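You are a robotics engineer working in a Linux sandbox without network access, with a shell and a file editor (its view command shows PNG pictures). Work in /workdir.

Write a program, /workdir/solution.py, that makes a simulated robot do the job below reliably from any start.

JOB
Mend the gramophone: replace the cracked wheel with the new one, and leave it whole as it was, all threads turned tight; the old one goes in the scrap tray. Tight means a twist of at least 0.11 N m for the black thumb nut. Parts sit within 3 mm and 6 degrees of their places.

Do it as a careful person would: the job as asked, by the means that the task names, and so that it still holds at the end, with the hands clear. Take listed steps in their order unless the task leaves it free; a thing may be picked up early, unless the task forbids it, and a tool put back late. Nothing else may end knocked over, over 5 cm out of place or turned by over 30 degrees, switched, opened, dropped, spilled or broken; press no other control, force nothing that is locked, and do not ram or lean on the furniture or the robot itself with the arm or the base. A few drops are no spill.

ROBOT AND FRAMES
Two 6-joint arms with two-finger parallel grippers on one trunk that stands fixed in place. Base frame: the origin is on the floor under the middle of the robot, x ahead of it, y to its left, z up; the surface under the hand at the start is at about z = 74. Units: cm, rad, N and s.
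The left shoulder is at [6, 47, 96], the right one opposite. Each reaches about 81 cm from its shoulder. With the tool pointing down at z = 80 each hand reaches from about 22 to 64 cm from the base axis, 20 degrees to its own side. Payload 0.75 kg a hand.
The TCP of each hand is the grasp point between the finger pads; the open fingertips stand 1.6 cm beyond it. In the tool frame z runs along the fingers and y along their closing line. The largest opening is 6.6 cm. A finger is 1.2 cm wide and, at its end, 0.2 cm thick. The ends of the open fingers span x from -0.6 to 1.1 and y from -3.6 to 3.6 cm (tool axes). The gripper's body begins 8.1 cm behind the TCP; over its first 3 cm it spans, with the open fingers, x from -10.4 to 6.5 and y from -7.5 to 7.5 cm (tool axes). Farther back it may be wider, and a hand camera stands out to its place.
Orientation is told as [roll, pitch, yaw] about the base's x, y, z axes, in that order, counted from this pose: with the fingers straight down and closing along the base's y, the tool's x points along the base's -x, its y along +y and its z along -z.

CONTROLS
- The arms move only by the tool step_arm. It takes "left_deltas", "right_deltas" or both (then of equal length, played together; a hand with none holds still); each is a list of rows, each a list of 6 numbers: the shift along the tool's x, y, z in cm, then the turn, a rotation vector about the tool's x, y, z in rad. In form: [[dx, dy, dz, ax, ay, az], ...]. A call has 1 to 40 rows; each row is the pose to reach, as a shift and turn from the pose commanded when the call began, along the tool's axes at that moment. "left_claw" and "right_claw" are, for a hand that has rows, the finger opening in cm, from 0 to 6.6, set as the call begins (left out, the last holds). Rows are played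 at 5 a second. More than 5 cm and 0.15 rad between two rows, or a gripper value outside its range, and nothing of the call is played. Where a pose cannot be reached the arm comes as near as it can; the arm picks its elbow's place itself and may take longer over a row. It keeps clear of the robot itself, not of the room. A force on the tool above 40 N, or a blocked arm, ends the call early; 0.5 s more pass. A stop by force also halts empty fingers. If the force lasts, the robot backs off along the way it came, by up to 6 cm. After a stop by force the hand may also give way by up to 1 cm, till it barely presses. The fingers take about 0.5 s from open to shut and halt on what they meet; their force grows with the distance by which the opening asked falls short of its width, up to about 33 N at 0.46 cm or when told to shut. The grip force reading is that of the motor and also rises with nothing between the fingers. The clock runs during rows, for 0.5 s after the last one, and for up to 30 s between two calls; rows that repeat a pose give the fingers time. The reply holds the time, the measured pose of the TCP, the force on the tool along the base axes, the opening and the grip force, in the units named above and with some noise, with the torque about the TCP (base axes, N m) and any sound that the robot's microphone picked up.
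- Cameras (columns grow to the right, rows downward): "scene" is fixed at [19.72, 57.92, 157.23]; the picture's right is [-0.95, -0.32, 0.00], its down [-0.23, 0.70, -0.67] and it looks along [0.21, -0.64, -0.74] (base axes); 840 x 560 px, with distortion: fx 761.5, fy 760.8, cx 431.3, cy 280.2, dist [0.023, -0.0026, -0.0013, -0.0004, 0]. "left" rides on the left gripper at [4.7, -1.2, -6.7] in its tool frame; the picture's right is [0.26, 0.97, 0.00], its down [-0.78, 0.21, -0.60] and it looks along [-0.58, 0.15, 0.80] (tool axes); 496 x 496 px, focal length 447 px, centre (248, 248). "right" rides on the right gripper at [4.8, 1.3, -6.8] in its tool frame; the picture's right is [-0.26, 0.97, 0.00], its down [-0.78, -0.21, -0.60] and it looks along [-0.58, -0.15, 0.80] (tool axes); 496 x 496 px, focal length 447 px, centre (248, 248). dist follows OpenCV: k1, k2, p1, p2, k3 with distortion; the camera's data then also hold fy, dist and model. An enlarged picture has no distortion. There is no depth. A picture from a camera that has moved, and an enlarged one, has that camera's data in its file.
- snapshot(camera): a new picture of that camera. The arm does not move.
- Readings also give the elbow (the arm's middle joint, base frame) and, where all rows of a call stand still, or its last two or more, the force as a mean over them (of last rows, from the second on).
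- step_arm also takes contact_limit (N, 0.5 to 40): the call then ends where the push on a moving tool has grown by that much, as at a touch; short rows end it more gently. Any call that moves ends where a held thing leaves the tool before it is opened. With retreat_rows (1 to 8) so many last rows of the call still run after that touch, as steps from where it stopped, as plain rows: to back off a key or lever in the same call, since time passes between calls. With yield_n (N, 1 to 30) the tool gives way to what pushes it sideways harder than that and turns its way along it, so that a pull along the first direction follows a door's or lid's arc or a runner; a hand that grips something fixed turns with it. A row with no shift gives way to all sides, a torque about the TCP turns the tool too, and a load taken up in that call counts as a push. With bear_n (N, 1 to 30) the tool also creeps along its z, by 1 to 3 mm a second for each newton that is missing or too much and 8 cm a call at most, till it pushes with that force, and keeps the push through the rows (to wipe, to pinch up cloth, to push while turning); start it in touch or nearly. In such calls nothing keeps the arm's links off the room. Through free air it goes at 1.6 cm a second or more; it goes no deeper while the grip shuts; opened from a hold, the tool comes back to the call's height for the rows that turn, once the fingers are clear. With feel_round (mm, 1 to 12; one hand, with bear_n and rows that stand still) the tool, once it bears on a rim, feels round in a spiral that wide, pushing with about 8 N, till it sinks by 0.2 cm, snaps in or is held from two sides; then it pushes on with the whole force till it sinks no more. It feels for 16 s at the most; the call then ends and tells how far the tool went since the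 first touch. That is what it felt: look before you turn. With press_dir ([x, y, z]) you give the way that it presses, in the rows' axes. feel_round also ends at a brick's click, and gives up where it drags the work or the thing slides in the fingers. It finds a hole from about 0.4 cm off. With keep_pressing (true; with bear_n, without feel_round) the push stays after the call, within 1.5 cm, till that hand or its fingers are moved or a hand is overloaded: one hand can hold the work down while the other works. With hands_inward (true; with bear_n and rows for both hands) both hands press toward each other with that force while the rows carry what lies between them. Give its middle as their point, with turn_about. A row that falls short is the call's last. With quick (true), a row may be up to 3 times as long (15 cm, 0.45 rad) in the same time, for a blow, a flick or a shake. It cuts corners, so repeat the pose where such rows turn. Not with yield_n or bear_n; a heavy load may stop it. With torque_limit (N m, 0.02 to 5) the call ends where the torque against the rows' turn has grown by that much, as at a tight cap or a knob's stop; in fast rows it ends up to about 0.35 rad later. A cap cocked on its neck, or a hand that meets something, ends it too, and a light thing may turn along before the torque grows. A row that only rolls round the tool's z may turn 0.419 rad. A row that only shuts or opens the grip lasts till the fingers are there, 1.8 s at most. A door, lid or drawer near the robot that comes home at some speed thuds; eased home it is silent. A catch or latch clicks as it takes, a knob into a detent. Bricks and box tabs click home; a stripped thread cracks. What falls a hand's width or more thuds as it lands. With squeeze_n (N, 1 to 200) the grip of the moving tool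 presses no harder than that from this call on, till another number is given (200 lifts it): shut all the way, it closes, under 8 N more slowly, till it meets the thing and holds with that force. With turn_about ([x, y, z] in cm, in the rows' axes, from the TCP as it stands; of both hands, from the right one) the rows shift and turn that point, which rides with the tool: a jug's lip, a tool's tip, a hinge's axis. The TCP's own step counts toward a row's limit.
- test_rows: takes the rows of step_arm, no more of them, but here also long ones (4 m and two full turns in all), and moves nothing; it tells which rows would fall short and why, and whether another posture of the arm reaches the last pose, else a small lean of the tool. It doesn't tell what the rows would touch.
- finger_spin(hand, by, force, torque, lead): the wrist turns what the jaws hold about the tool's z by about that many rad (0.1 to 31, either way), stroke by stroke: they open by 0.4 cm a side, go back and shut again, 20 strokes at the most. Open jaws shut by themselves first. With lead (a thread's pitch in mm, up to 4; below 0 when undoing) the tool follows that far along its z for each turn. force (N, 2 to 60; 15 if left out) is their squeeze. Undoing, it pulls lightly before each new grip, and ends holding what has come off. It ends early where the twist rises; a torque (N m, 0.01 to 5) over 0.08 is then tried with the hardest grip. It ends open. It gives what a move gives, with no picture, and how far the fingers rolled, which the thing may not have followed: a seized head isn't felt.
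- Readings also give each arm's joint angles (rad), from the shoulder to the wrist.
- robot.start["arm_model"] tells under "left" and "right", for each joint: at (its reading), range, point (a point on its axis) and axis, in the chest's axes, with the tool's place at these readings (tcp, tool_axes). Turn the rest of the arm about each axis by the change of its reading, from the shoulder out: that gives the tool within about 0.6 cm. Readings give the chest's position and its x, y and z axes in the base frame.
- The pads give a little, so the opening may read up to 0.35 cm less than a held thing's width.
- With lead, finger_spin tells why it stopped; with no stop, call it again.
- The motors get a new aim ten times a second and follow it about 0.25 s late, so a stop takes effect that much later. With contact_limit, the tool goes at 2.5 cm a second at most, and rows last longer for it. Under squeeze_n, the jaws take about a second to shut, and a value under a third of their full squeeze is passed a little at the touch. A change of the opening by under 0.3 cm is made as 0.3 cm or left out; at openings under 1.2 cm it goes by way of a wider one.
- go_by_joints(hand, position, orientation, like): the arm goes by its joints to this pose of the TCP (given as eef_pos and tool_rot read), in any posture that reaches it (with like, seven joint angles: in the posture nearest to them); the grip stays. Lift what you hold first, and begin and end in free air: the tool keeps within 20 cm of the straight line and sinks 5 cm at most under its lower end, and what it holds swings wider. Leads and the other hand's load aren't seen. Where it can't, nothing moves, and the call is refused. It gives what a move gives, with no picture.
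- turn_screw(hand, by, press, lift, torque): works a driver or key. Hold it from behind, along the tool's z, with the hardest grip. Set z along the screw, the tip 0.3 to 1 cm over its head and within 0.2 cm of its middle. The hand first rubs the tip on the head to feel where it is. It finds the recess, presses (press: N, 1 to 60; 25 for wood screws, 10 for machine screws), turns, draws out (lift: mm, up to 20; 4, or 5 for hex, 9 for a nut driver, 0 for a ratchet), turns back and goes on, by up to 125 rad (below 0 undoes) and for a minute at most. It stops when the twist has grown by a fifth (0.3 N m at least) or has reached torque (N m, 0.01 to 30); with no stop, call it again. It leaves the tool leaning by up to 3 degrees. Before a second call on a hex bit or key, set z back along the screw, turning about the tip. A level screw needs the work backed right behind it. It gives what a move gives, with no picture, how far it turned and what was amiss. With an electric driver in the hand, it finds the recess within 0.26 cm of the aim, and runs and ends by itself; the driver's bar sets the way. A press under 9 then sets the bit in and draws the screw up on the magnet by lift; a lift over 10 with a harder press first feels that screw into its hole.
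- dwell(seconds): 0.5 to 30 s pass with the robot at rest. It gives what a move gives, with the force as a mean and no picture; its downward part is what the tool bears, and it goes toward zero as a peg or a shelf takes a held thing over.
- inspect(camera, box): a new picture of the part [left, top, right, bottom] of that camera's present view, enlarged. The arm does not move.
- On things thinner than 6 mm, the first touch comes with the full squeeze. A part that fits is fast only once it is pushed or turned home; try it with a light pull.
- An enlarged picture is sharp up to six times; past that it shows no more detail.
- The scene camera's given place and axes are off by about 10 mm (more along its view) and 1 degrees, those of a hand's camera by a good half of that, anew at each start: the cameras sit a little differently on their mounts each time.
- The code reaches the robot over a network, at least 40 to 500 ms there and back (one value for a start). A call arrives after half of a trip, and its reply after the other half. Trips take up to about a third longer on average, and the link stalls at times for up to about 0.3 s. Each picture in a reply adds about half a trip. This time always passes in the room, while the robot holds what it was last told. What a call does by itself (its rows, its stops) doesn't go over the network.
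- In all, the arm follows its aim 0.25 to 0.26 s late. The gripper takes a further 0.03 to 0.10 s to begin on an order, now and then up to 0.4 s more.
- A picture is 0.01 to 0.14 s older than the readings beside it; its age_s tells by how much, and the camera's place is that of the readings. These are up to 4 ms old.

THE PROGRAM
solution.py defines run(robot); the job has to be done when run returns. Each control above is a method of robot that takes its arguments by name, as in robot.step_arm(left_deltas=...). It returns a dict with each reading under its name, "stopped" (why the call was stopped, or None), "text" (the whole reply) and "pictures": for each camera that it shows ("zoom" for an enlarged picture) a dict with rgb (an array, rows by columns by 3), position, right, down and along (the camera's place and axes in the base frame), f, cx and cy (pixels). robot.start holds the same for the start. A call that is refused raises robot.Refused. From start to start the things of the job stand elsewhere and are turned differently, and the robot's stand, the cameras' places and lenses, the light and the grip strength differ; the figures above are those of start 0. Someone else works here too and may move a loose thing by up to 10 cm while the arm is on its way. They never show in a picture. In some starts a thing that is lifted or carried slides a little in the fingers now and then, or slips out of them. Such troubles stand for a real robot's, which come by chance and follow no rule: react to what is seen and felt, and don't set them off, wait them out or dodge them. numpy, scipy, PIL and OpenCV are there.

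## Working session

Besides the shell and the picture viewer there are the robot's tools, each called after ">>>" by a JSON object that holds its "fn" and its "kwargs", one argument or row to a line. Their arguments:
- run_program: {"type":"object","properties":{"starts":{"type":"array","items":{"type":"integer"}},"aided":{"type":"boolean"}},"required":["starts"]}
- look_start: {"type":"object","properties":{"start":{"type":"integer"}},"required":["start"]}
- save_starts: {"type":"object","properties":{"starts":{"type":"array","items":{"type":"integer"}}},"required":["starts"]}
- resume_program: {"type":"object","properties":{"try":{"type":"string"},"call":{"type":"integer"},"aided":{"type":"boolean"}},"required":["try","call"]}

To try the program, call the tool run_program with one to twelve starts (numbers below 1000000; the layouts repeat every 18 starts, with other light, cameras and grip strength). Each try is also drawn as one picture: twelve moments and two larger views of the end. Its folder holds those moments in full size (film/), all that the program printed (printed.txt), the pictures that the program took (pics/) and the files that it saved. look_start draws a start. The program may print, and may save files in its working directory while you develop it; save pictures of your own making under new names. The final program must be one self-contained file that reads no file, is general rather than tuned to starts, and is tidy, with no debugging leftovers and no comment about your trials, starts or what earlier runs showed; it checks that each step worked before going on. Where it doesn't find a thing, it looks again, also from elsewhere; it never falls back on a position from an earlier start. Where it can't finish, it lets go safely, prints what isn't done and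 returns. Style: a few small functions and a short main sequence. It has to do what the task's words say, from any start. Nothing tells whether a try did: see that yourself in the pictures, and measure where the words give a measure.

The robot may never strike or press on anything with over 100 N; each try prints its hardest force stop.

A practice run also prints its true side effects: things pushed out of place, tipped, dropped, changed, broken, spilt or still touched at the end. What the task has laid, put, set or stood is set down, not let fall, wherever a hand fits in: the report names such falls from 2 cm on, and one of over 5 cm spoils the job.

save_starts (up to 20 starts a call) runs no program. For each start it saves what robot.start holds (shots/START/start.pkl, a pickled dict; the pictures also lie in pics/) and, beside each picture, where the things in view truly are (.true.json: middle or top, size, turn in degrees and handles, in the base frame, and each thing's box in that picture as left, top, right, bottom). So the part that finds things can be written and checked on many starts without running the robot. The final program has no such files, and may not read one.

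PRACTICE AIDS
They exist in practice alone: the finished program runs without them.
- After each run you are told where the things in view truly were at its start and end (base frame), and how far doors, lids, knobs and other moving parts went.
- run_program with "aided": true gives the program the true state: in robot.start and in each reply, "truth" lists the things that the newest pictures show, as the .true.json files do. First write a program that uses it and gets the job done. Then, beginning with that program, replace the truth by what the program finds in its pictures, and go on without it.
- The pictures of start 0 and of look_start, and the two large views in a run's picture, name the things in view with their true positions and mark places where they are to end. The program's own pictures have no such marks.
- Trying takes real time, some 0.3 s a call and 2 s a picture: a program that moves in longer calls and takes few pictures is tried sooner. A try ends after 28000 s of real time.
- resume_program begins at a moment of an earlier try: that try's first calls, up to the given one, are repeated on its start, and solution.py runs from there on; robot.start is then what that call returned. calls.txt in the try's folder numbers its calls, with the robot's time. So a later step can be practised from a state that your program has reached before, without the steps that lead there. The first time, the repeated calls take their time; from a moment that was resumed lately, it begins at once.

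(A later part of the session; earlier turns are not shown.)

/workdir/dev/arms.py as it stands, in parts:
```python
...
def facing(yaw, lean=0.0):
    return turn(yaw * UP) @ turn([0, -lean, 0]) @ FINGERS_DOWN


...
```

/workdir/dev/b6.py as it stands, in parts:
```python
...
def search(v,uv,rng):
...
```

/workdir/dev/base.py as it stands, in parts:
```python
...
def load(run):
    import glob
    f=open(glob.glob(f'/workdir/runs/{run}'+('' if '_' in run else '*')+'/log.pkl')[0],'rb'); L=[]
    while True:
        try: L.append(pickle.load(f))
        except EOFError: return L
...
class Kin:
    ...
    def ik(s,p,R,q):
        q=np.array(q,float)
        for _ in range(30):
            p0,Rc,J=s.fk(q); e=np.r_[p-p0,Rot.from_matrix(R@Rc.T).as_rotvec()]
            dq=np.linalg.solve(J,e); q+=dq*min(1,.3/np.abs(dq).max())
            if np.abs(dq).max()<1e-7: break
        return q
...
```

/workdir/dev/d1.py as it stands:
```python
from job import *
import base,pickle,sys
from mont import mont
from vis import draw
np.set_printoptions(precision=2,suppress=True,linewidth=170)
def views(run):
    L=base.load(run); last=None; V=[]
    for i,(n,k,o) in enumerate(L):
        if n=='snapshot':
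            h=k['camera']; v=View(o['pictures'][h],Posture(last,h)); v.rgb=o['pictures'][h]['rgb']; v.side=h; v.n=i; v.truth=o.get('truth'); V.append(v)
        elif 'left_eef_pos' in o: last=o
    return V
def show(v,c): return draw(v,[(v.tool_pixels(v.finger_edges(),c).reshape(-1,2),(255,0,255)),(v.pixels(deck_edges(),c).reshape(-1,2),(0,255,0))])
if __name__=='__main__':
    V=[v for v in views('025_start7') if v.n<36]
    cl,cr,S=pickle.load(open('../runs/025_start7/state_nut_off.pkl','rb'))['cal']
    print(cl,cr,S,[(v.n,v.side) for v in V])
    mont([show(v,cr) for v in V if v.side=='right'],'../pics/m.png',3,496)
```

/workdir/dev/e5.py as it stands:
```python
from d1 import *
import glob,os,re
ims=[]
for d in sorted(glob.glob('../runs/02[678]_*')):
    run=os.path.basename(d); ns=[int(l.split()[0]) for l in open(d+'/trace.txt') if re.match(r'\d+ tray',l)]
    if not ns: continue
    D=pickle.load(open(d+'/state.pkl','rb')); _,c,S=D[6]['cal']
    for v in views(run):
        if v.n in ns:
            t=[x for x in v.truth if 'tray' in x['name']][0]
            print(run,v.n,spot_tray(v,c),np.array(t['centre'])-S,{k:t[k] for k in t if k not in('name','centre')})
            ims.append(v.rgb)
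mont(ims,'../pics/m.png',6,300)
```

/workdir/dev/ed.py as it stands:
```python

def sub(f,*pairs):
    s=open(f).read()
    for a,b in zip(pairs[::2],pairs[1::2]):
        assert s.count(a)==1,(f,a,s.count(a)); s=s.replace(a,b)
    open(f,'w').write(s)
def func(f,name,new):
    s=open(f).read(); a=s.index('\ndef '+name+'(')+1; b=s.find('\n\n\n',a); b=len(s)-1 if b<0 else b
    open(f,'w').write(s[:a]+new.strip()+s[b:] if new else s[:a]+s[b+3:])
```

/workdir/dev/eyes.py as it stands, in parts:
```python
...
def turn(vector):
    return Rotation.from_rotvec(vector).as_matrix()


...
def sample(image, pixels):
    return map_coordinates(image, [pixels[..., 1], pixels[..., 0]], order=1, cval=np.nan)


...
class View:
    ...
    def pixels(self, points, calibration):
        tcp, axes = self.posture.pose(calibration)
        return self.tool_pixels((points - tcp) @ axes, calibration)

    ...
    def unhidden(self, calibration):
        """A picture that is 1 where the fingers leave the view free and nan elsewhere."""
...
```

View /workdir/pics/m.png

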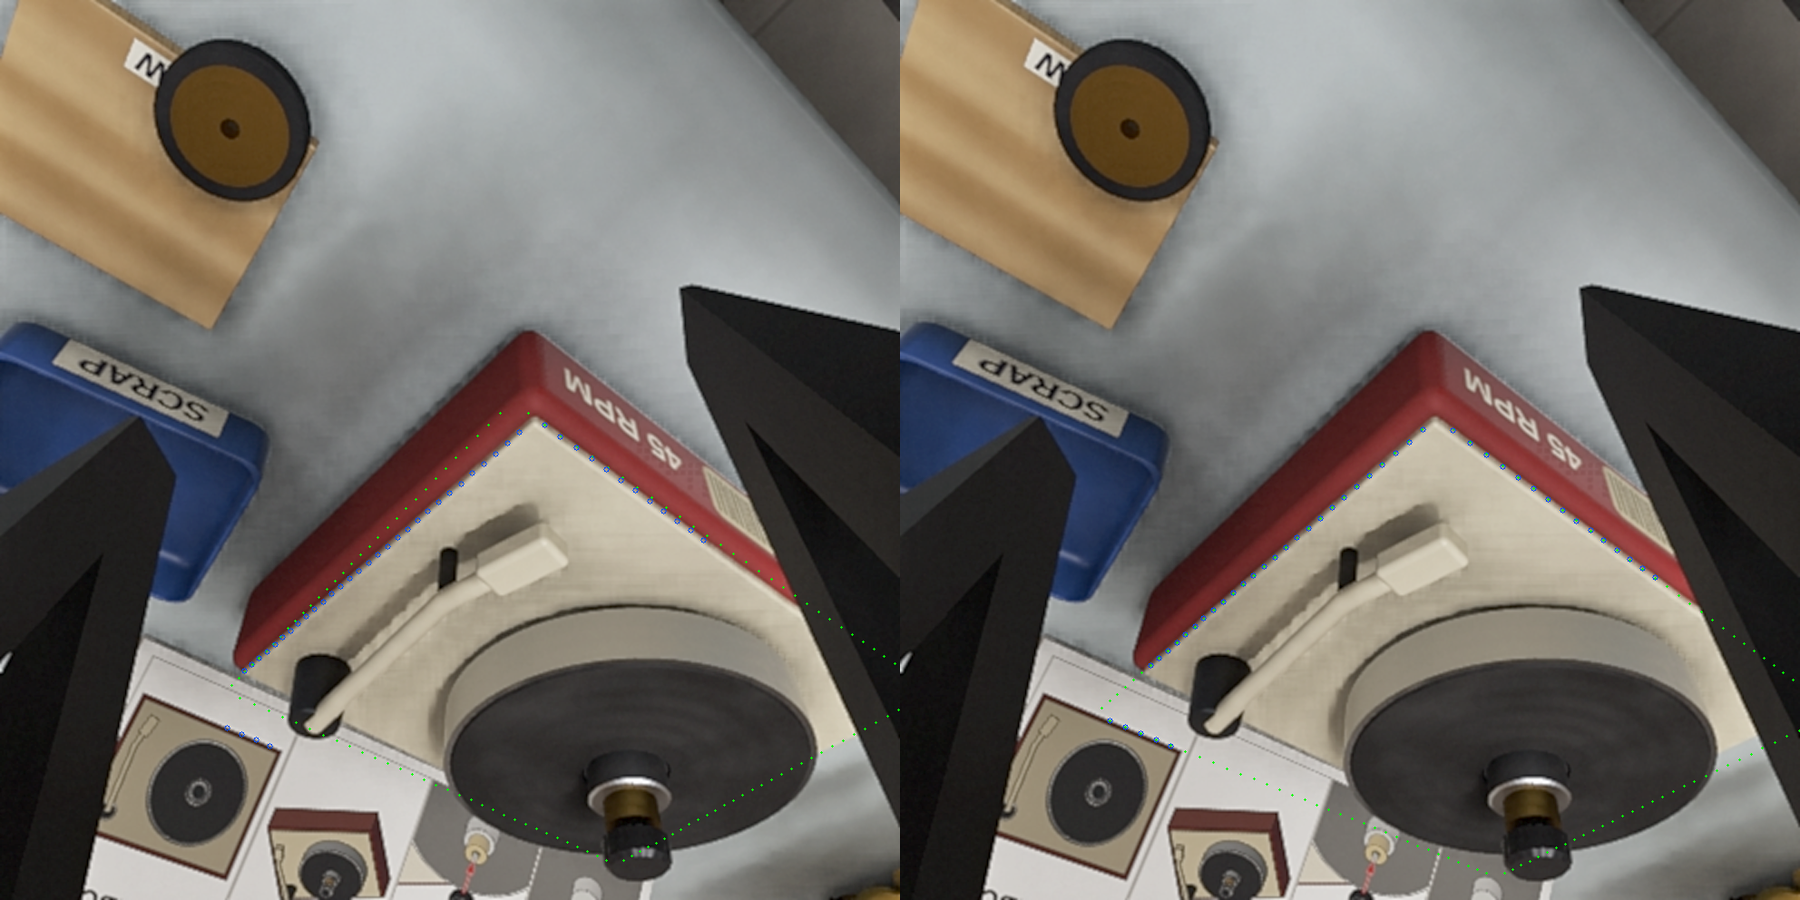

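```bash
cd /workdir/dev; sed -i "s/if 'tray' in x\['name'\]\]/if 'tray' in x['name'] and 'centre' in x]/" e5.py; python e5.py; cd ../runs;  for p in cap spacer platter "thumb nut"; do echo $p; for d in 02[678]_*; do grep -h "probe $p" $d/trace.txt | tail -1 | cut -c1-60 | tr '\n' ' '; grep -c "probe $p" $d/trace.txt; done; done | grep -v "^0"
```

```text
026_start12 201 [  5.31 -28.91   0.4 ] [  4.9 -28.9   1.5] {'size': [12.0, 11.0, 3.0], 'yaw': -100.0, 'tilt': 0, 'foot_top_z': [74.0, 77.0]}
027_start10 191 [  5.48 -32.62   0.4 ] [  4.9 -32.2   1.5] {'size': [12.0, 11.0, 3.0], 'yaw': -94.0, 'tilt': 0, 'foot_top_z': [74.0, 77.0]}
027_start16 201 [  5.93 -27.08   0.4 ] [  5.4 -26.3   1.5] {'size': [12.0, 11.0, 3.0], 'yaw': -98.0, 'tilt': 0, 'foot_top_z': [74.0, 77.0]}
027_start17 186 [  6.9  -33.67   0.4 ] [  6.5 -33.4   1.5] {'size': [12.0, 11.0, 3.0], 'yaw': -121.0, 'tilt': 0, 'foot_top_z': [74.0, 77.0]}
027_start17 189 [  6.83 -33.59   0.4 ] [  6.5 -33.4   1.5] {'size': [12.0, 11.0, 3.0], 'yaw': -121.0, 'tilt': 0, 'foot_top_z': [74.0, 77.0]}
028_start2 201 [  6.59 -30.74   0.4 ] [  6.2 -30.5   1.5] {'size': [12.0, 11.0, 3.0], 'yaw': -89.0, 'tilt': 0, 'foot_top_z': [74.0, 77.0]}
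028_start25 195 [  4.88 -29.28   0.4 ] [  4.5 -28.9   1.5] {'size': [12.0, 11.0, 3.0], 'yaw': -88.0, 'tilt': 0, 'foot_top_z': [74.0, 77.0]}
028_start36 196 [  7.09 -27.21   0.4 ] [  6.6 -26.9   1.5] {'size': [12.0, 11.0, 3.0], 'yaw': -95.0, 'tilt': 0, 'foot_top_z': [74.0, 77.0]}
028_start36 199 [  6.94 -27.17   0.4 ] [  6.6 -26.9   1.5] {'size': [12.0, 11.0, 3.0], 'yaw': -95.0, 'tilt': 0, 'foot_top_z': [74.0, 77.0]}
028_start41 194 [  3.89 -29.34   0.4 ] [  3.5 -29.1   1.5] {'size': [12.0, 11.0, 3.0], 'yaw': -84.0, 'tilt': 0, 'foot_top_z': [74.0, 77.0]}
028_start44 192 [  7.97 -31.07   0.4 ] [  7.5 -31.    1.5] {'size': [12.0, 11.0, 3.0], 'yaw': -119.0, 'tilt': 0, 'foot_top_z': [74.0, 77.0]}
028_start45 192 [  7.71 -29.79   0.4 ] [  5.7 -27.3   1.5] {'size': [12.0, 11.0, 3.0], 'yaw': -100.0, 'tilt': 0, 'foot_top_z': [74.0, 77.0]}
028_start50 190 [  5.93 -26.7    0.4 ] [  5.1 -24.7   1.5] {'size': [12.0, 11.0, 3.0], 'yaw': -80.0, 'tilt': 0, 'foot_top_z': [74.0, 77.0]}
028_start50 193 [  5.56 -25.02   0.4 ] [  5.1 -24.7   1.5] {'size': [12.0, 11.0, 3.0], 'yaw': -80.0, 'tilt': 0, 'foot_top_z': [74.0, 77.0]}
cap
295 probe cap est [-0.01  0.02  0.23] true [-0.1  0.1  0.4]  1
327 probe cap est [-0.11  0.21  0.15] 0.7 F[ 0.6 -0.7 -0.5]  3
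299 probe cap est [-0.05 -0.01  0.1 ] 0.75 F[ 0.5 -1.3  1.6] 1
289 probe cap est [-0.05  0.11  0.34] 0.51 F[-1.5  1.4 -0.6] 1
290 probe cap est [ 0.03 -0.04  0.09] 0.76 F[ 2.5 -1.6  0. ] 1
338 probe cap est [-0.05 -0.03  0.18] 0.67 F[ 0.   1.3 -0.5] 1
288 probe cap est [ 0.03 -0.02  0.07] 0.78 F[ 1.2 -1.3 -0.2] 1
285 probe cap est [-0.11  0.14  0.07] 0.78 F[ 0.2 -0.3  1.8] 1
282 probe cap est [-0.02  0.12  0.15] 0.7 F[1.4 0.3 2.8] Tz0 1
292 probe cap est [-0.05 -0.13  0.14] 0.71 F[ 3.3 -1.8 -0.2] 1
285 probe cap est [ 0.08 -0.04  0.09] 0.76 F[ 3.3 -2.3  1.2] 1
spacer
372 probe spacer est [-0.11  0.15  1.18] true [-0.1  0.1  1. 1
422 probe spacer est [ 0.    0.07 -0.1 ] 2.2 F[ 1.9 -1.2 -1. 3
375 probe spacer est [-0.12  0.03  0.05] 2.06 F[ 3.1 -3.5 -0 2
359 probe spacer est [ 0.03 -0.01  0.03] 2.07 F[-1.5  0.5 -1 3
358 probe spacer est [-0.14  0.02  0.08] 2.02 F[ 4.2 -3.8 -1 3
412 probe spacer est [-0.13  0.01  0.11] 1.99 F[-1.9  1.4  2 3
359 probe spacer est [0.   0.04 0.28] 1.82 F[ 3.7 -1.6 -2.7] 2
360 probe spacer est [0.06 0.01 0.01] 2.09 F[-0.9  0.  -1.6] 3
398 probe spacer est [0.02 0.07 0.28] 1.82 F[-2.1  1.  -2.6] 2
368 probe spacer est [-0.03 -0.06  0.09] 2.01 F[-0.1  1.7 -2 3
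357 probe spacer est [-0.04  0.03  0.07] 2.03 F[ 2.8 -3.   2 3
platter
340 probe platter est [-0.07  0.08  3.05] true [0.  0.  3.2] 1
393 probe platter est [-0.02  0.08  0.27] 3.83 F[ 4.6 -2.7 - 4
344 probe platter est [0.02 0.01 0.09] 4.01 F[ 5.6 -3.5  1.8 5
329 probe platter est [-0.05 -0.01  0.08] 4.02 F[-3.4  1.8 - 4
329 probe platter est [-0.    0.07  0.27] 3.83 F[-1.7  0.5 - 5
383 probe platter est [0.08 0.02 0.34] 3.76 F[ 6.1 -3.8 -3.  5
327 probe platter est [0.01 0.03 0.02] 4.08 F[ 1.5 -1.2 -3.8 5
330 probe platter est [ 0.05  0.11 -0.02] 4.12 F[-1.4  1.4 - 5
371 probe platter est [ 0.2   0.05 -0.09] 4.19 F[ 2.2  0.  - 6
337 probe platter est [ 0.   -0.04  0.09] 4.01 F[-1.4  1.6 - 5
326 probe platter est [0.05 0.03 0.3 ] 3.8 F[ 1.9  0.1 -3.4] 4
thumb nut
452 probe thumb nut est [0.17 0.01 0.36] true [0.   0.   0.6 4
449 probe thumb nut est [-0.05  0.12  0.67] 0.19 F[-7.2  6.6 1
405 probe thumb nut est [0.04 0.05 0.7 ] 0.15 F[ 2.2 -2.6  1 1
386 probe thumb nut est [0.37 0.04 0.38] 0.47 F[ 5.  -1.3 -0 1
388 probe thumb nut est [0.06 0.01 0.53] 0.32 F[ 2.1 -2.1 -2 1
443 probe thumb nut est [-0.02 -0.    0.63] 0.22 F[ 3.3 -3.1 1
384 probe thumb nut est [0.05 0.03 0.61] 0.24 F[-0.5  2.2  0 1
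386 probe thumb nut est [0.08 0.05 0.63] 0.22 F[-2.3  1.8 -1 1
424 probe thumb nut est [0.04 0.04 0.57] 0.28 F[1.1 0.6 7.1] 1
395 probe thumb nut est [ 0.08 -0.04  0.68] 0.17 F[ 4.2 -3.7 2
382 probe thumb nut est [0.06 0.05 0.65] 0.2 F[ 6.3 -6.7  4. 1
```

View /workdir/pics/m.png

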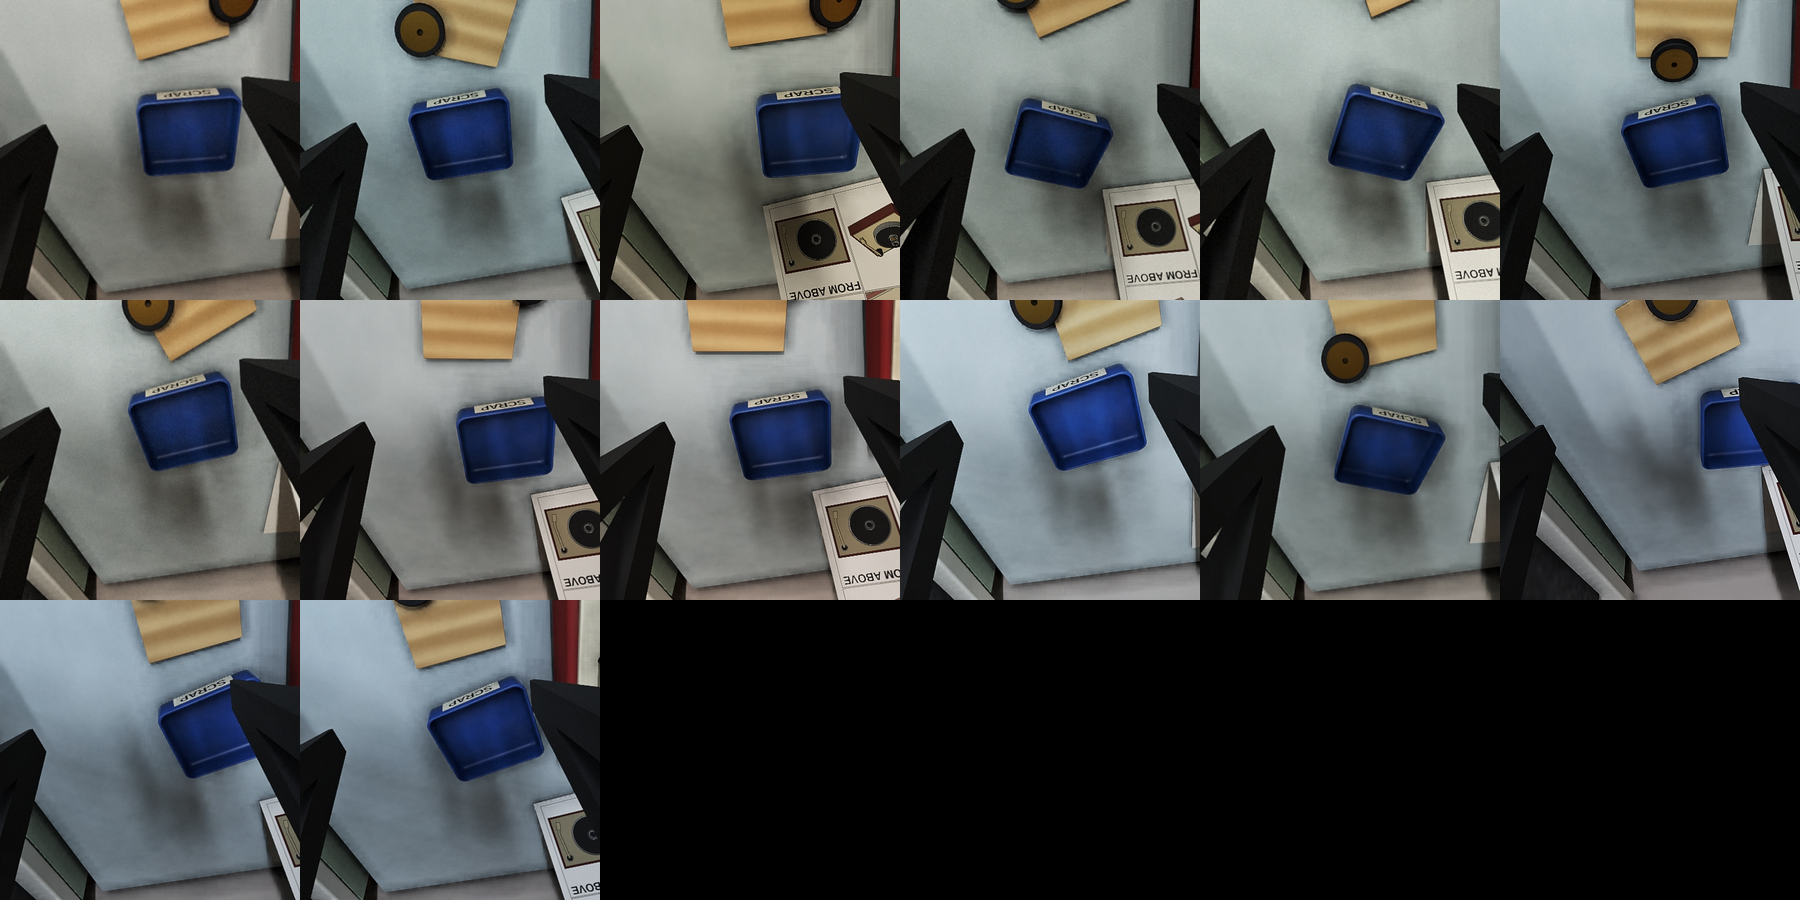

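```bash
cd /workdir/dev; python - <<'E'
import base,numpy as np
L=base.load('028_start45')
for i in list(range(140,194)):
    n,k,o=L[i]
    if n=='step_arm' and 'right_deltas' in k:
        print(i,len(k['right_deltas']),np.round(k['right_deltas'][-1],2),o['right_eef_pos'],o['right_tool_rot'],o['right_joint angles'],o['stopped'],[l for l in o['text'].splitlines() if not l.startswith(('left_','right_','t:','chest'))])
E
```

```text
141 24 [-1.29 19.32 -0.27  0.28 -1.   -2.45] [29.25, -5.38, 92.55] [-0.808, 0.018, 2.679] [1.047, 0.129, 0.0, 2.112, 0.332, 0.098, -1.955] None ["right joints allow a turn about the tool's z of: [5.236, -1.222]"]
142 7 [ 0.66 -0.23 14.49  0.02  0.03 -0.  ] [33.94, 2.03, 84.66] [-0.81, 0.033, 2.658] [1.052, 0.524, 0.0, 1.805, 0.562, 0.003, -2.183] None ["right hand out of reach, approached as far as the arm can: row 5 (row 5: the arm can't take that pose from this posture; short by 2.9 cm and 0.017 rad)", "right joints allow a turn about the tool's z of: [6.283, -4.363]"]
143 3 [-0.01 -0.26  2.67  0.01  0.02 -0.  ] [34.99, 3.91, 82.68] [-0.827, 0.043, 2.646] [1.059, 0.618, 0.0, 1.717, 0.67, -0.028, -2.285] None ["right joints allow a turn about the tool's z of: [6.283, -1.047]"]
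144 3 [ 0.06 -0.27 -0.26 -0.01  0.   -0.01] [34.93, 3.88, 82.61] [-0.822, 0.045, 2.651] [1.059, 0.618, 0.0, 1.717, 0.747, -0.023, -2.367] None ["right joints allow a turn about the tool's z of: [6.283, -0.873]"]
145 3 [ 0.14 -0.32 -0.27 -0.    0.01 -0.  ] [35.01, 3.95, 83.07] [-0.829, 0.049, 2.651] [1.059, 0.611, 0.0, 1.717, 0.871, -0.024, -2.492] None ["right joints allow a turn about the tool's z of: [6.283, -0.873]"]
146 5 [ 0.07  1.28  0.94 -0.01  0.01  0.  ] [35.17, 3.7, 81.76] [-0.82, 0.053, 2.639] [1.059, 0.637, 0.0, 1.717, 0.716, -0.045, -2.332] None ["right joints allow a turn about the tool's z of: [5.76, -1.047]"]
147 3 [-0.06  1.    0.38 -0.02 -0.   -0.  ] [35.05, 3.68, 81.58] [-0.815, 0.052, 2.644] [1.059, 0.641, 0.0, 1.717, 0.674, -0.042, -2.292] None ["right joints allow a turn about the tool's z of: [5.585, -1.047]"]
148 3 [-0.06  1.    0.38 -0.02 -0.   -0.  ] [35.09, 3.73, 81.57] [-0.82, 0.052, 2.642] [1.059, 0.642, 0.0, 1.717, 0.609, -0.049, -2.227] None ["right joints allow a turn about the tool's z of: [5.585, -1.047]"]
149 3 [-0.06  1.    0.38 -0.02 -0.   -0.  ] [35.08, 3.81, 81.58] [-0.825, 0.056, 2.64] [1.061, 0.644, 0.0, 1.717, 0.613, -0.058, -2.231] None ["right joints allow a turn about the tool's z of: [5.585, -1.047]"]
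150 3 [-0.06  1.    0.37 -0.02 -0.   -0.  ] [35.1, 3.83, 81.56] [-0.827, 0.058, 2.637] [1.063, 0.646, 0.0, 1.717, 0.658, -0.063, -2.274] None ["right joints allow a turn about the tool's z of: [5.585, -1.047]"]
151 3 [-0.06  1.    0.37 -0.02 -0.   -0.  ] [35.11, 3.87, 81.55] [-0.831, 0.063, 2.641] [1.065, 0.646, 0.0, 1.717, 0.632, -0.066, -2.251] None ["right joints allow a turn about the tool's z of: [5.585, -1.047]"]
157 8 [ 0.39 -6.01 -2.2   0.11  0.01  0.  ] [35.31, 4.25, 81.95] [-0.827, 0.052, 2.642] [1.061, 0.646, 0.0, 1.696, 0.763, -0.042, -2.379] None ["right joints allow a turn about the tool's z of: [5.76, -1.047]"]
158 8 [  0.49  -1.65 -16.39  -0.01  -0.    -0.  ] [32.38, -0.66, 89.37] [-0.86, 0.049, 2.649] [1.061, 0.344, 0.0, 1.951, 0.941, -0.024, -2.562] None ['right hand out of reach, approached as far as the arm can: row 4 (row 4: joint 6 at its end (1 is at the shoulder); short by 1.9 cm and 0.017 rad)', "right joints allow a turn about the tool's z of: [6.283, -0.698]"]
159 24 [  9.29  13.02 -19.19  -0.28   1.09   2.43] [29.39, -25.38, 93.29] [-0.019, -0.082, 0.014] [0.791, -0.066, 0.0, 2.091, 3.061, -1.073, -2.328] None ["right joints allow a turn about the tool's z of: [0.0, 0.0]"]
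189 4 [-0.47 -0.01 -4.67  0.    0.    0.  ] [29.38, -25.52, 97.55] [-0.03, -0.077, 0.003] [0.789, -0.115, 0.0, 1.993, 3.063, -1.232, -2.332] None ["right joints allow a turn about the tool's z of: [0.0, 0.0]"]
190 5 [-3.03  5.74 -0.2   0.    0.1  -0.05] [29.91, -24.85, 97.53] [-0.038, -0.068, 0.007] [0.792, -0.08, 0.0, 1.953, 3.063, -1.25, -2.332] None ['right hand out of reach, approached as far as the arm can: row 1 (row 1: joint 4 at its end (1 is at the shoulder); short by 1.1 cm and 0.052 rad)', "right joints allow a turn about the tool's z of: [5.236, -0.698]"]
193 13 [ 9.35 30.18  5.7  -0.01  0.09 -0.04] [24.81, -7.5, 92.93] [-0.061, -0.054, 0.047] [1.161, 0.349, 0.0, 1.538, 3.063, -1.286, -2.004] None ['right hand out of reach, approached as far as the arm can: row 7 (row 7: joint 4 at its end (1 is at the shoulder); short by 2.0 cm and 0.052 rad)', "right joints allow a turn about the tool's z of: [5.061, -1.047]"]
```

```bash
cd /workdir/dev; cat > e6.py <<'E'
import base,numpy as np,glob,os,pickle,sys,collections,re
for d in sorted(glob.glob('../runs/'+sys.argv[1])):
    run=os.path.basename(d); L=base.load(run)
    D=pickle.load(open(d+'/state.pkl','rb')); S=D[max(D)]['cal'][2]
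    out=[]
    for h in('left','right'):
        q=np.array([o[h+'_joint angles'] for n,k,o in L if h+'_joint angles' in o])
        out+=[h,'q5min',q[:,5].min(),'q4max',abs(q[:,4]).max()]
    print(run,S,*out)
    for i,(n,k,o) in enumerate(L):
        for l in o['text'].splitlines():
            if 'out of reach' in l or 'itself' in l or 'other' in l:
                m=re.search(r'short by ([\d.]+) cm',l)
                if len(sys.argv)>2 and (not m or float(m.group(1))>float(sys.argv[2])): print('    ',i,l[:11],l[58:200])
E
python e6.py '02[678]_*' 0
```

```text
026_start10 None left q5min 1.075 q4max 0.026 right q5min 1.094 q4max 0.028
026_start12 [43.5 10.5 74. ] left q5min 0.375 q4max 0.094 right q5min -0.059 q4max 0.716
     165 right hand   row 3 (row 3: the arm can't take that pose from this posture; short by 2.5 cm and 0.0 rad)
027_start10 [48.6 10.4 74. ] left q5min 0.494 q4max 0.049 right q5min 0.04 q4max 0.471
     233 right hand   row 5 (row 5: the arm is stretched; short by 1.7 cm and 0.0 rad)
     396 left hand o row 4 (row 4: the arm is stretched; short by 2.1 cm and 0.0 rad)
     425 left hand o row 3 (row 3: the arm is stretched; short by 1.0 cm and 0.0 rad)
     497 left hand o row 3 (row 3: the arm is stretched; short by 1.1 cm and 0.0 rad)
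027_start16 [48.5 10.5 74. ] left q5min 0.471 q4max 0.042 right q5min -0.026 q4max 0.677
     247 right hand   row 4 (row 4: the arm is stretched; short by 0.9 cm and 0.0 rad)
     347 left hand o row 4 (row 4: the arm is stretched; short by 1.6 cm and 0.0 rad)
     378 left hand o row 3 (row 3: the arm is stretched; short by 1.0 cm and 0.0 rad)
     453 left hand o row 3 (row 3: the arm is stretched; short by 1.7 cm and 0.0 rad)
027_start17 [48.5 20.5 74. ] left q5min 0.541 q4max 0.105 right q5min 0.269 q4max 0.447
     234 right hand   row 4 (row 4: the arm is stretched; short by 0.8 cm and 0.0 rad)
027_start2 None left q5min 1.061 q4max 0.054 right q5min 1.513 q4max 0.009
028_start2 [48.5 15.5 74. ] left q5min 0.478 q4max 0.07 right q5min 0.218 q4max 0.387
028_start25 [52.9 15.7 74. ] left q5min 0.665 q4max 0.093 right q5min 0.271 q4max 0.421
     127 left hand o row 1 (row 1: the arm is stretched; short by 0.7 cm and 0.0 rad)
     233 right hand   row 6 (row 6: the arm is stretched; short by 0.9 cm and 0.0 rad)
     241 right hand   row 4 (row 4: the arm is stretched; short by 1.8 cm and 0.0 rad)
     386 left hand o row 3 (row 3: the arm is stretched; short by 2.4 cm and 0.0 rad)
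     415 left hand o row 2 (row 2: the arm is stretched; short by 1.9 cm and 0.0 rad)
     491 left hand o row 2 (row 2: the arm is stretched; short by 2.1 cm and 0.0 rad)
028_start31 None left q5min 1.042 q4max 0.047 right q5min 1.016 q4max 0.075
028_start36 [43.4 15.5 74. ] left q5min 0.342 q4max 0.068 right q5min 0.073 q4max 0.52
028_start41 [43.5 10.5 74. ] left q5min 0.347 q4max 0.096 right q5min -0.091 q4max 0.543
     162 right hand   row 4 (row 4: the arm can't take that pose from this posture; short by 1.6 cm and 0.0 rad)
028_start44 [48.5 15.5 74. ] left q5min 0.545 q4max 0.044 right q5min 0.168 q4max 0.429
     230 right hand   row 5 (row 5: the arm is stretched; short by 0.8 cm and 0.0 rad)
028_start45 [43.5 10.5 74. ] left q5min 0.401 q4max 0.044 right q5min -1.707 q4max 3.067
     142 right hand   row 5 (row 5: the arm can't take that pose from this posture; short by 2.9 cm and 0.017 rad)
     158 right hand   row 4 (row 4: joint 6 at its end (1 is at the shoulder); short by 1.9 cm and 0.017 rad)
     190 right hand   row 1 (row 1: joint 4 at its end (1 is at the shoulder); short by 1.1 cm and 0.052 rad)
     193 right hand   row 7 (row 7: joint 4 at its end (1 is at the shoulder); short by 2.0 cm and 0.052 rad)
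     194 right hand   row 3 (row 3: joint 4 at its end (1 is at the shoulder); short by 1.0 cm and 0.052 rad)
     197 right hand   row 3 (row 3: joint 4 at its end (1 is at the shoulder); short by 1.8 cm and 0.052 rad)
     213 right hand   row 8 (row 8: joint 4 at its end (1 is at the shoulder); short by 1.0 cm and 0.052 rad)
     214 right hand   row 2 (row 2: joint 4 at its end (1 is at the shoulder); short by 1.9 cm and 0.07 rad)
     217 right hand   row 4 (row 4: joint 4 at its end (1 is at the shoulder); short by 1.6 cm and 0.052 rad)
     220 right hand   row 2 (row 2: joint 4 at its end (1 is at the shoulder); short by 1.1 cm and 0.052 rad)
     221 right hand   row 1 (row 1: joint 4 at its end (1 is at the shoulder); short by 0.9 cm and 0.052 rad)
     222 right hand   row 1 (row 1: joint 4 at its end (1 is at the shoulder); short by 0.9 cm and 0.052 rad)
     223 right hand   row 1 (row 1: joint 4 at its end (1 is at the shoulder); short by 0.8 cm and 0.052 rad)
     224 right hand   row 1 (row 1: joint 4 at its end (1 is at the shoulder); short by 0.8 cm and 0.052 rad)
     225 right hand   row 1 (row 1: joint 4 at its end (1 is at the shoulder); short by 0.7 cm and 0.052 rad)
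     226 right hand   row 2 (row 2: joint 4 at its end (1 is at the shoulder); short by 1.1 cm and 0.052 rad)
     227 right hand   row 1 (row 1: joint 4 at its end (1 is at the shoulder); short by 1.0 cm and 0.052 rad)
     228 right hand   row 1 (row 1: joint 4 at its end (1 is at the shoulder); short by 0.8 cm and 0.052 rad)
     229 right hand   row 1 (row 1: joint 4 at its end (1 is at the shoulder); short by 0.8 cm and 0.052 rad)
     230 right hand   row 1 (row 1: joint 4 at its end (1 is at the shoulder); short by 0.6 cm and 0.052 rad)
     231 right hand   row 1 (row 1: joint 4 at its end (1 is at the shoulder); short by 0.6 cm and 0.052 rad)
     234 right hand   row 3 (row 3: joint 4 at its end (1 is at the shoulder); short by 1.9 cm and 0.052 rad)
     235 right hand   row 5 (row 5: joint 4 at its end (1 is at the shoulder); short by 0.9 cm and 0.052 rad)
     236 right hand   row 3 (row 3: joint 4 at its end (1 is at the shoulder); short by 2.0 cm and 0.052 rad)
     237 right hand   row 2 (row 2: joint 4 at its end (1 is at the shoulder); short by 2.4 cm and 0.07 rad)
     238 right hand   row 1 (row 1: joint 4 at its end (1 is at the shoulder); short by 1.2 cm and 0.07 rad)
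     239 right hand   row 1 (row 1: joint 4 at its end (1 is at the shoulder); short by 0.6 cm and 0.07 rad)
     240 right hand   row 1 (row 1: joint 4 at its end (1 is at the shoulder); short by 0.3 cm and 0.07 rad)
     241 right hand   row 1 (row 1: joint 4 at its end (1 is at the shoulder); short by 0.2 cm and 0.07 rad)
     246 right hand   row 7 (row 7: joint 4 at its end (1 is at the shoulder); short by 1.8 cm and 0.052 rad)
028_start50 [48.5 10.5 74. ] left q5min 0.548 q4max 0.082 right q5min -0.024 q4max 0.442
     143 right hand   row 2 (row 2: the arm can't take that pose from this posture; short by 0.5 cm and 0.017 rad)
     234 right hand   row 4 (row 4: the arm is stretched; short by 0.8 cm and 0.0 rad)
     329 left hand o row 3 (row 3: the arm is stretched; short by 1.1 cm and 0.0 rad)
     360 left hand o row 3 (row 3: the arm is stretched; short by 1.3 cm and 0.0 rad)
     425 left hand o row 3 (row 3: the arm is stretched; short by 2.7 cm and 0.0 rad)
```

```bash
cd /workdir/runs; for d in 02[678]_*; do echo $d; awk '/== 4/,/== 5/' $d/trace.txt | grep "hold\|pull" | awk '{print}' | sed 's/\[ */[/g; s/  */ /g' | awk '{ if ($2=="hold") print; else {printf "%s:%s ", $6, $9} } END {print ""}' | cut -c1-330; done; grep -h "the job\|weigh\|mass" -r 028_start45/printed.txt | head
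```

```text
026_start10

026_start12
156 hold [-8.49 -6.72 6.98] 5 F[-2.8 -0.3 20.3] Tz-0.07 w0.0 
-0.0:-2.8] 0.01:-4.5] 0.01:-7.3] 0.02:-10.6] 0.02:-13.2] 0.02:-15. 2.47:-2.7] 
027_start10
149 hold [-8.11 -6.87 6.82] 6 F[0.2 1.1 19.2] Tz0.0 w0.0 
0.0:-1.3] 0.0:-2. 0.0:-4.4] 0.01:-11.1] 0.02:-11.8] 0.02:-11.5] 0.02:-14.2] 2.29:-1.9] 
027_start16
161 hold [-7.82 -5.96 7.95] 6 F[-1.1 -0.5 21.9] Tz-0.05 w0.0 
-0.0:-3.3] -0.0:-5.1] 0.01:-5.8] 0.01:-9.3] 0.02:-10. 1.51:-2.3] 
027_start17
147 hold [-8.21 -6.96 6.86] 6 F[-2.2 -5.1 17.5] Tz-0.02 w0.0 
]:-1.2 ]:-0.9 0.55:-3.3] 1.15:-2.8] 
027_start2

028_start2
158 hold [-8.16 -6.74 7.41] 6 F[-3.3 -3. 22.1] Tz0.03 w0.0 
-0.01:-1.4] -0.01:-6.6] -0.01:-8.5] ]:0.4 ]:-1.7 1.42:-3.5] 
028_start25
153 hold [-8.19 -6.89 6.97] 6 F[0.7 0.7 16.5] Tz-0.02 w0.0 
-0.02:-2.3] -0.03:-0.7] -0.03:-4.4] -0.03:-6.5] -0.04:-8.5] 1.62:-1.7] 
028_start31

028_start36
149 hold [-8.17 -6.77 7.07] 5 F[-2.5 -2.9 21.8] Tz-0.22 w0.0 
0.0:0.4] 0.0:-1.8] 0.0:-6. 0.01:-8.7] 0.01:-12.9] 0.02:-15.9] 0.03:-18.2] 0.03:-21.3] ]:-1.2 3.42:-2.8] 
028_start41
151 hold [-8.3 -6.7 7.04] 5 F[-1.9 -1.2 23.1] Tz-0.04 w0.0 
-0.0:-2.9] -0.0:-3.1] 0.01:-6.7] 0.02:-9.1] 0.02:-11.1] 0.03:-13. 0.03:-17.5] 0.04:-22.4] 3.08:-1.8] 
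028_start44
148 hold [-8.12 -6.58 6.94] 6 F[-1.1 -1.1 22.6] Tz-0.08 w0.0 
-0.02:-1.6] -0.02:-2.1] -0.02:-4.9] -0.02:-8.3] -0.02:-11.9] -0.03:-13.3] -0.03:-14.5] 2.82:-2.7] 
028_start45
151 hold [-8.2 -7.02 6.96] 5 F[-2.8 -4. 21.3] Tz-0.09 w0.0 
-0.01:0.6] -0.01:-1.6] -0.01:-2.9] -0.01:-5.5] 1.4:-2.5] 
028_start50
148 hold [-8.07 -6.95 6.83] 5 F[-0.6 -3. 20.4] Tz0.06 w0.0 
-0.02:-0.2] -0.02:0.6] -0.02:-2.1] -0.02:-7. -0.02:-8.6] -0.02:-8.5] 1.88:-4.5] 
```

```bash
cd /workdir/dev; cat > e7.py <<'E'
from job import *
import base
np.set_printoptions(precision=2,suppress=True,legacy='1.25')
L=base.load('028_start45'); K=base.Kin(L[0][2]['arm_model']['right']); print(L[0][2]['arm_model']['right']['range'])
for S in [(43.5,10.5),(48.5,10.5),(43.5,15.5),(48.5,15.5),(53.5,15.5),(43.5,20.5),(48.5,20.5)]:
  for cn in ([-8.3,-7,7],):
    c=np.r_[S,74]+cn; d=c-SHOULDER['right']; hd=np.arctan2(d[1],d[0]); o=[]
    for lean in (.8,.7,.6,.5):
        ax=facing(hd,lean)@turn(-np.pi/2*UP); r=[]
        for p in (c,c+2*UP-15*ax[:,2], c+4*UP-12*np.r_[np.cos(hd),np.sin(hd),0]):
            q=K.ik(p,ax,[hd,.5,1.7,0,.3,-1.57]); r.append(round(q[4]*np.sign(np.cos(q[3])),2))
        o.append(r)
    print(S,round(np.linalg.norm(d[:2]),1),o)
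E
python e7.py; ls ../runs/028_start45/film; sed -n 140,160p ../runs/028_start45/calls.txt | tr '\n' ';'
```

```text
[[-3.05433, 3.05433], [-1.81514, 1.22173], [0.0, 0.0], [0.03491, 3.10669], [-3.05433, 3.05433], [-1.8326, 2.19911], [-3.05433, 3.05433]]
(43.5, 10.5) 58.3 [[-0.02, 0.13, -0.17], [0.15, 0.34, 0.0], [0.31, 0.54, 0.17], [0.48, 0.74, 0.33]]
(48.5, 10.5) 61.0 [[0.05, 0.17, -0.12], [0.22, 0.37, 0.05], [0.39, 0.58, 0.21], [0.56, 0.78, 0.37]]
(43.5, 15.5) 62.7 [[0.1, 0.19, -0.09], [0.27, 0.4, 0.08], [0.44, 0.6, 0.24], [0.61, 0.81, 0.41]]
(48.5, 15.5) 65.2 [[0.17, 0.22, -0.04], [0.34, 0.44, 0.13], [0.52, 0.65, 0.29], [0.71, 0.86, 0.45]]
(53.5, 15.5) 67.9 [[0.26, 0.27, 0.02], [0.44, 0.49, 0.19], [0.63, 0.7, 0.35], [0.84, 0.93, 0.52]]
(43.5, 20.5) 67.2 [[0.23, 0.26, 0.0], [0.41, 0.47, 0.17], [0.6, 0.69, 0.33], [0.8, 0.91, 0.5]]
(48.5, 20.5) 69.5 [[0.32, 0.3, 0.05], [0.51, 0.52, 0.22], [0.71, 0.74, 0.39], [0.97, 0.98, 0.55]]
00_0s.png
01_37s.png
02_76s.png
03_99s.png
04_151s.png
05_219s.png
06_307s.png
07_424s.png
08_584s.png
09_690s.png
10_816s.png
11_925s.png
140 285.4 s step_arm;141 291.0 s step_arm;142 293.3 s step_arm;143 294.8 s step_arm;144 296.2 s step_arm;145 297.6 s step_arm;146 299.5 s step_arm;147 301.1 s step_arm;148 302.5 s step_arm;149 304.0 s step_arm;150 305.4 s step_arm;151 306.8 s step_arm;152 308.1 s step_arm;153 309.3 s step_arm;154 310.5 s step_arm;155 311.7 s step_arm;156 313.0 s step_arm;157 315.8 s step_arm;158 317.4 s step_arm;159 323.0 s step_arm;160 324.6 s step_arm;
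```

```bash
cd /workdir/dev; python - <<'E'
import base,numpy as np
L=base.load('028_start44')
for i in (336,337,338):
    n,k,o=L[i]; print(i,len(k['left_deltas']),np.round(k['left_deltas'][-1],2)); print('\n'.join(l for l in o['text'].splitlines() if not l.startswith(('right','chest'))))
E
cat >> e5.py <<'E'
E
python - <<'E'
from ed import *
func('eyes.py','spot_tray','''
def spot_tray(view, calibration):
    """The middle of the blue scrap tray's floor, or None."""
    steps = np.arange(-25, 25, 0.25)
    grid = np.stack(np.meshgrid(steps + 5, steps - 30, [1.6]), -1)[:, :, 0]
    blue = sample((view.blue > 1.8 * view.red) * view.unhidden(calibration), view.pixels(grid, calibration)) > 0.5
    count, labels = cv2.connectedComponents(blue.astype(np.uint8))
    patch = max((grid[labels == k][:, :2] for k in range(1, count)), key=len, default=[])
    return np.r_[cv2.minAreaRect(np.float32(patch))[0], 0.4] if len(patch) > 500 else None
''')
E
python e5.py | cut -c1-70
```

```text
336 3 [0. 0. 0. 0. 0. 0.]
t: 615.3
left_eef_pos: [55.09, 40.75, 78.27]
left_tool_rot: [0.003, 0.056, 0.051]
left_force: [-5.3, 0.7, 0.9]
left_mean force: [-4.23, 0.35, 0.73]
left_ft_torque: [-0.15, -0.15, 0.03]
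left_width: 3.55
left_grasp_force: 33.0
left_joint angles: [0.124, 0.756, 0.0, 1.36, 0.007, 1.082, 0.169]
left_elbow: [30.71, 43.89, 113.69]
left joints allow a turn about the tool's z of: [3.142, -2.793]
337 7 [  0.46  -0.02 -14.67   0.     0.     0.  ]
t: 616.9
left_eef_pos: [55.49, 40.74, 89.35]
left_tool_rot: [0.005, 0.066, 0.049]
left_force: [0.1, -0.4, -2.1]
left_ft_torque: [-0.02, -0.03, -0.01]
left_width: 0.0
left_grasp_force: 25.2
left_joint angles: [0.124, 0.618, 0.0, 1.215, 0.007, 1.377, 0.169]
left_elbow: [28.0, 44.29, 117.01]
left joints allow a turn about the tool's z of: [3.142, -2.793]
stopped in row 5 (left hand): the held thing left the tool; the commanded pose is now the measured one
338 3 [0. 0. 0. 0. 0. 0.]
t: 618.4
left_eef_pos: [55.49, 40.74, 89.35]
left_tool_rot: [0.005, 0.066, 0.049]
left_force: [0.9, 0.1, 0.5]
left_mean force: [1.29, -0.2, -0.24]
left_ft_torque: [-0.02, -0.06, -0.01]
left_width: 1.11
left_grasp_force: 0.0
left_joint angles: [0.124, 0.616, 0.0, 1.215, 0.007, 1.375, 0.169]
left_elbow: [28.0, 44.29, 117.01]
left joints allow a turn about the tool's z of: [3.142, -2.793]
026_start12 201 [  5.45 -28.88   0.4 ] [  4.9 -28.9   1.5] {'size': [1
027_start10 191 [  5.55 -32.66   0.4 ] [  4.9 -32.2   1.5] {'size': [1
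027_start16 201 [  5.82 -26.43   0.4 ] [  5.4 -26.3   1.5] {'size': [1
027_start17 186 [  7.01 -33.6    0.4 ] [  6.5 -33.4   1.5] {'size': [1
027_start17 189 [  7.01 -33.53   0.4 ] [  6.5 -33.4   1.5] {'size': [1
028_start2 201 [  6.62 -30.75   0.4 ] [  6.2 -30.5   1.5] {'size': [12
028_start25 195 [  5.07 -29.28   0.4 ] [  4.5 -28.9   1.5] {'size': [1
028_start36 196 [  7.08 -27.05   0.4 ] [  6.6 -26.9   1.5] {'size': [1
028_start36 199 [  7.03 -27.2    0.4 ] [  6.6 -26.9   1.5] {'size': [1
028_start41 194 [  3.93 -29.38   0.4 ] [  3.5 -29.1   1.5] {'size': [1
028_start44 192 [  8.05 -30.94   0.4 ] [  7.5 -31.    1.5] {'size': [1
028_start45 192 [  7.87 -30.54   0.4 ] [  5.7 -27.3   1.5] {'size': [1
028_start50 190 [  5.77 -26.62   0.4 ] [  5.1 -24.7   1.5] {'size': [1
028_start50 193 [  5.58 -25.06   0.4 ] [  5.1 -24.7   1.5] {'size': [1
```

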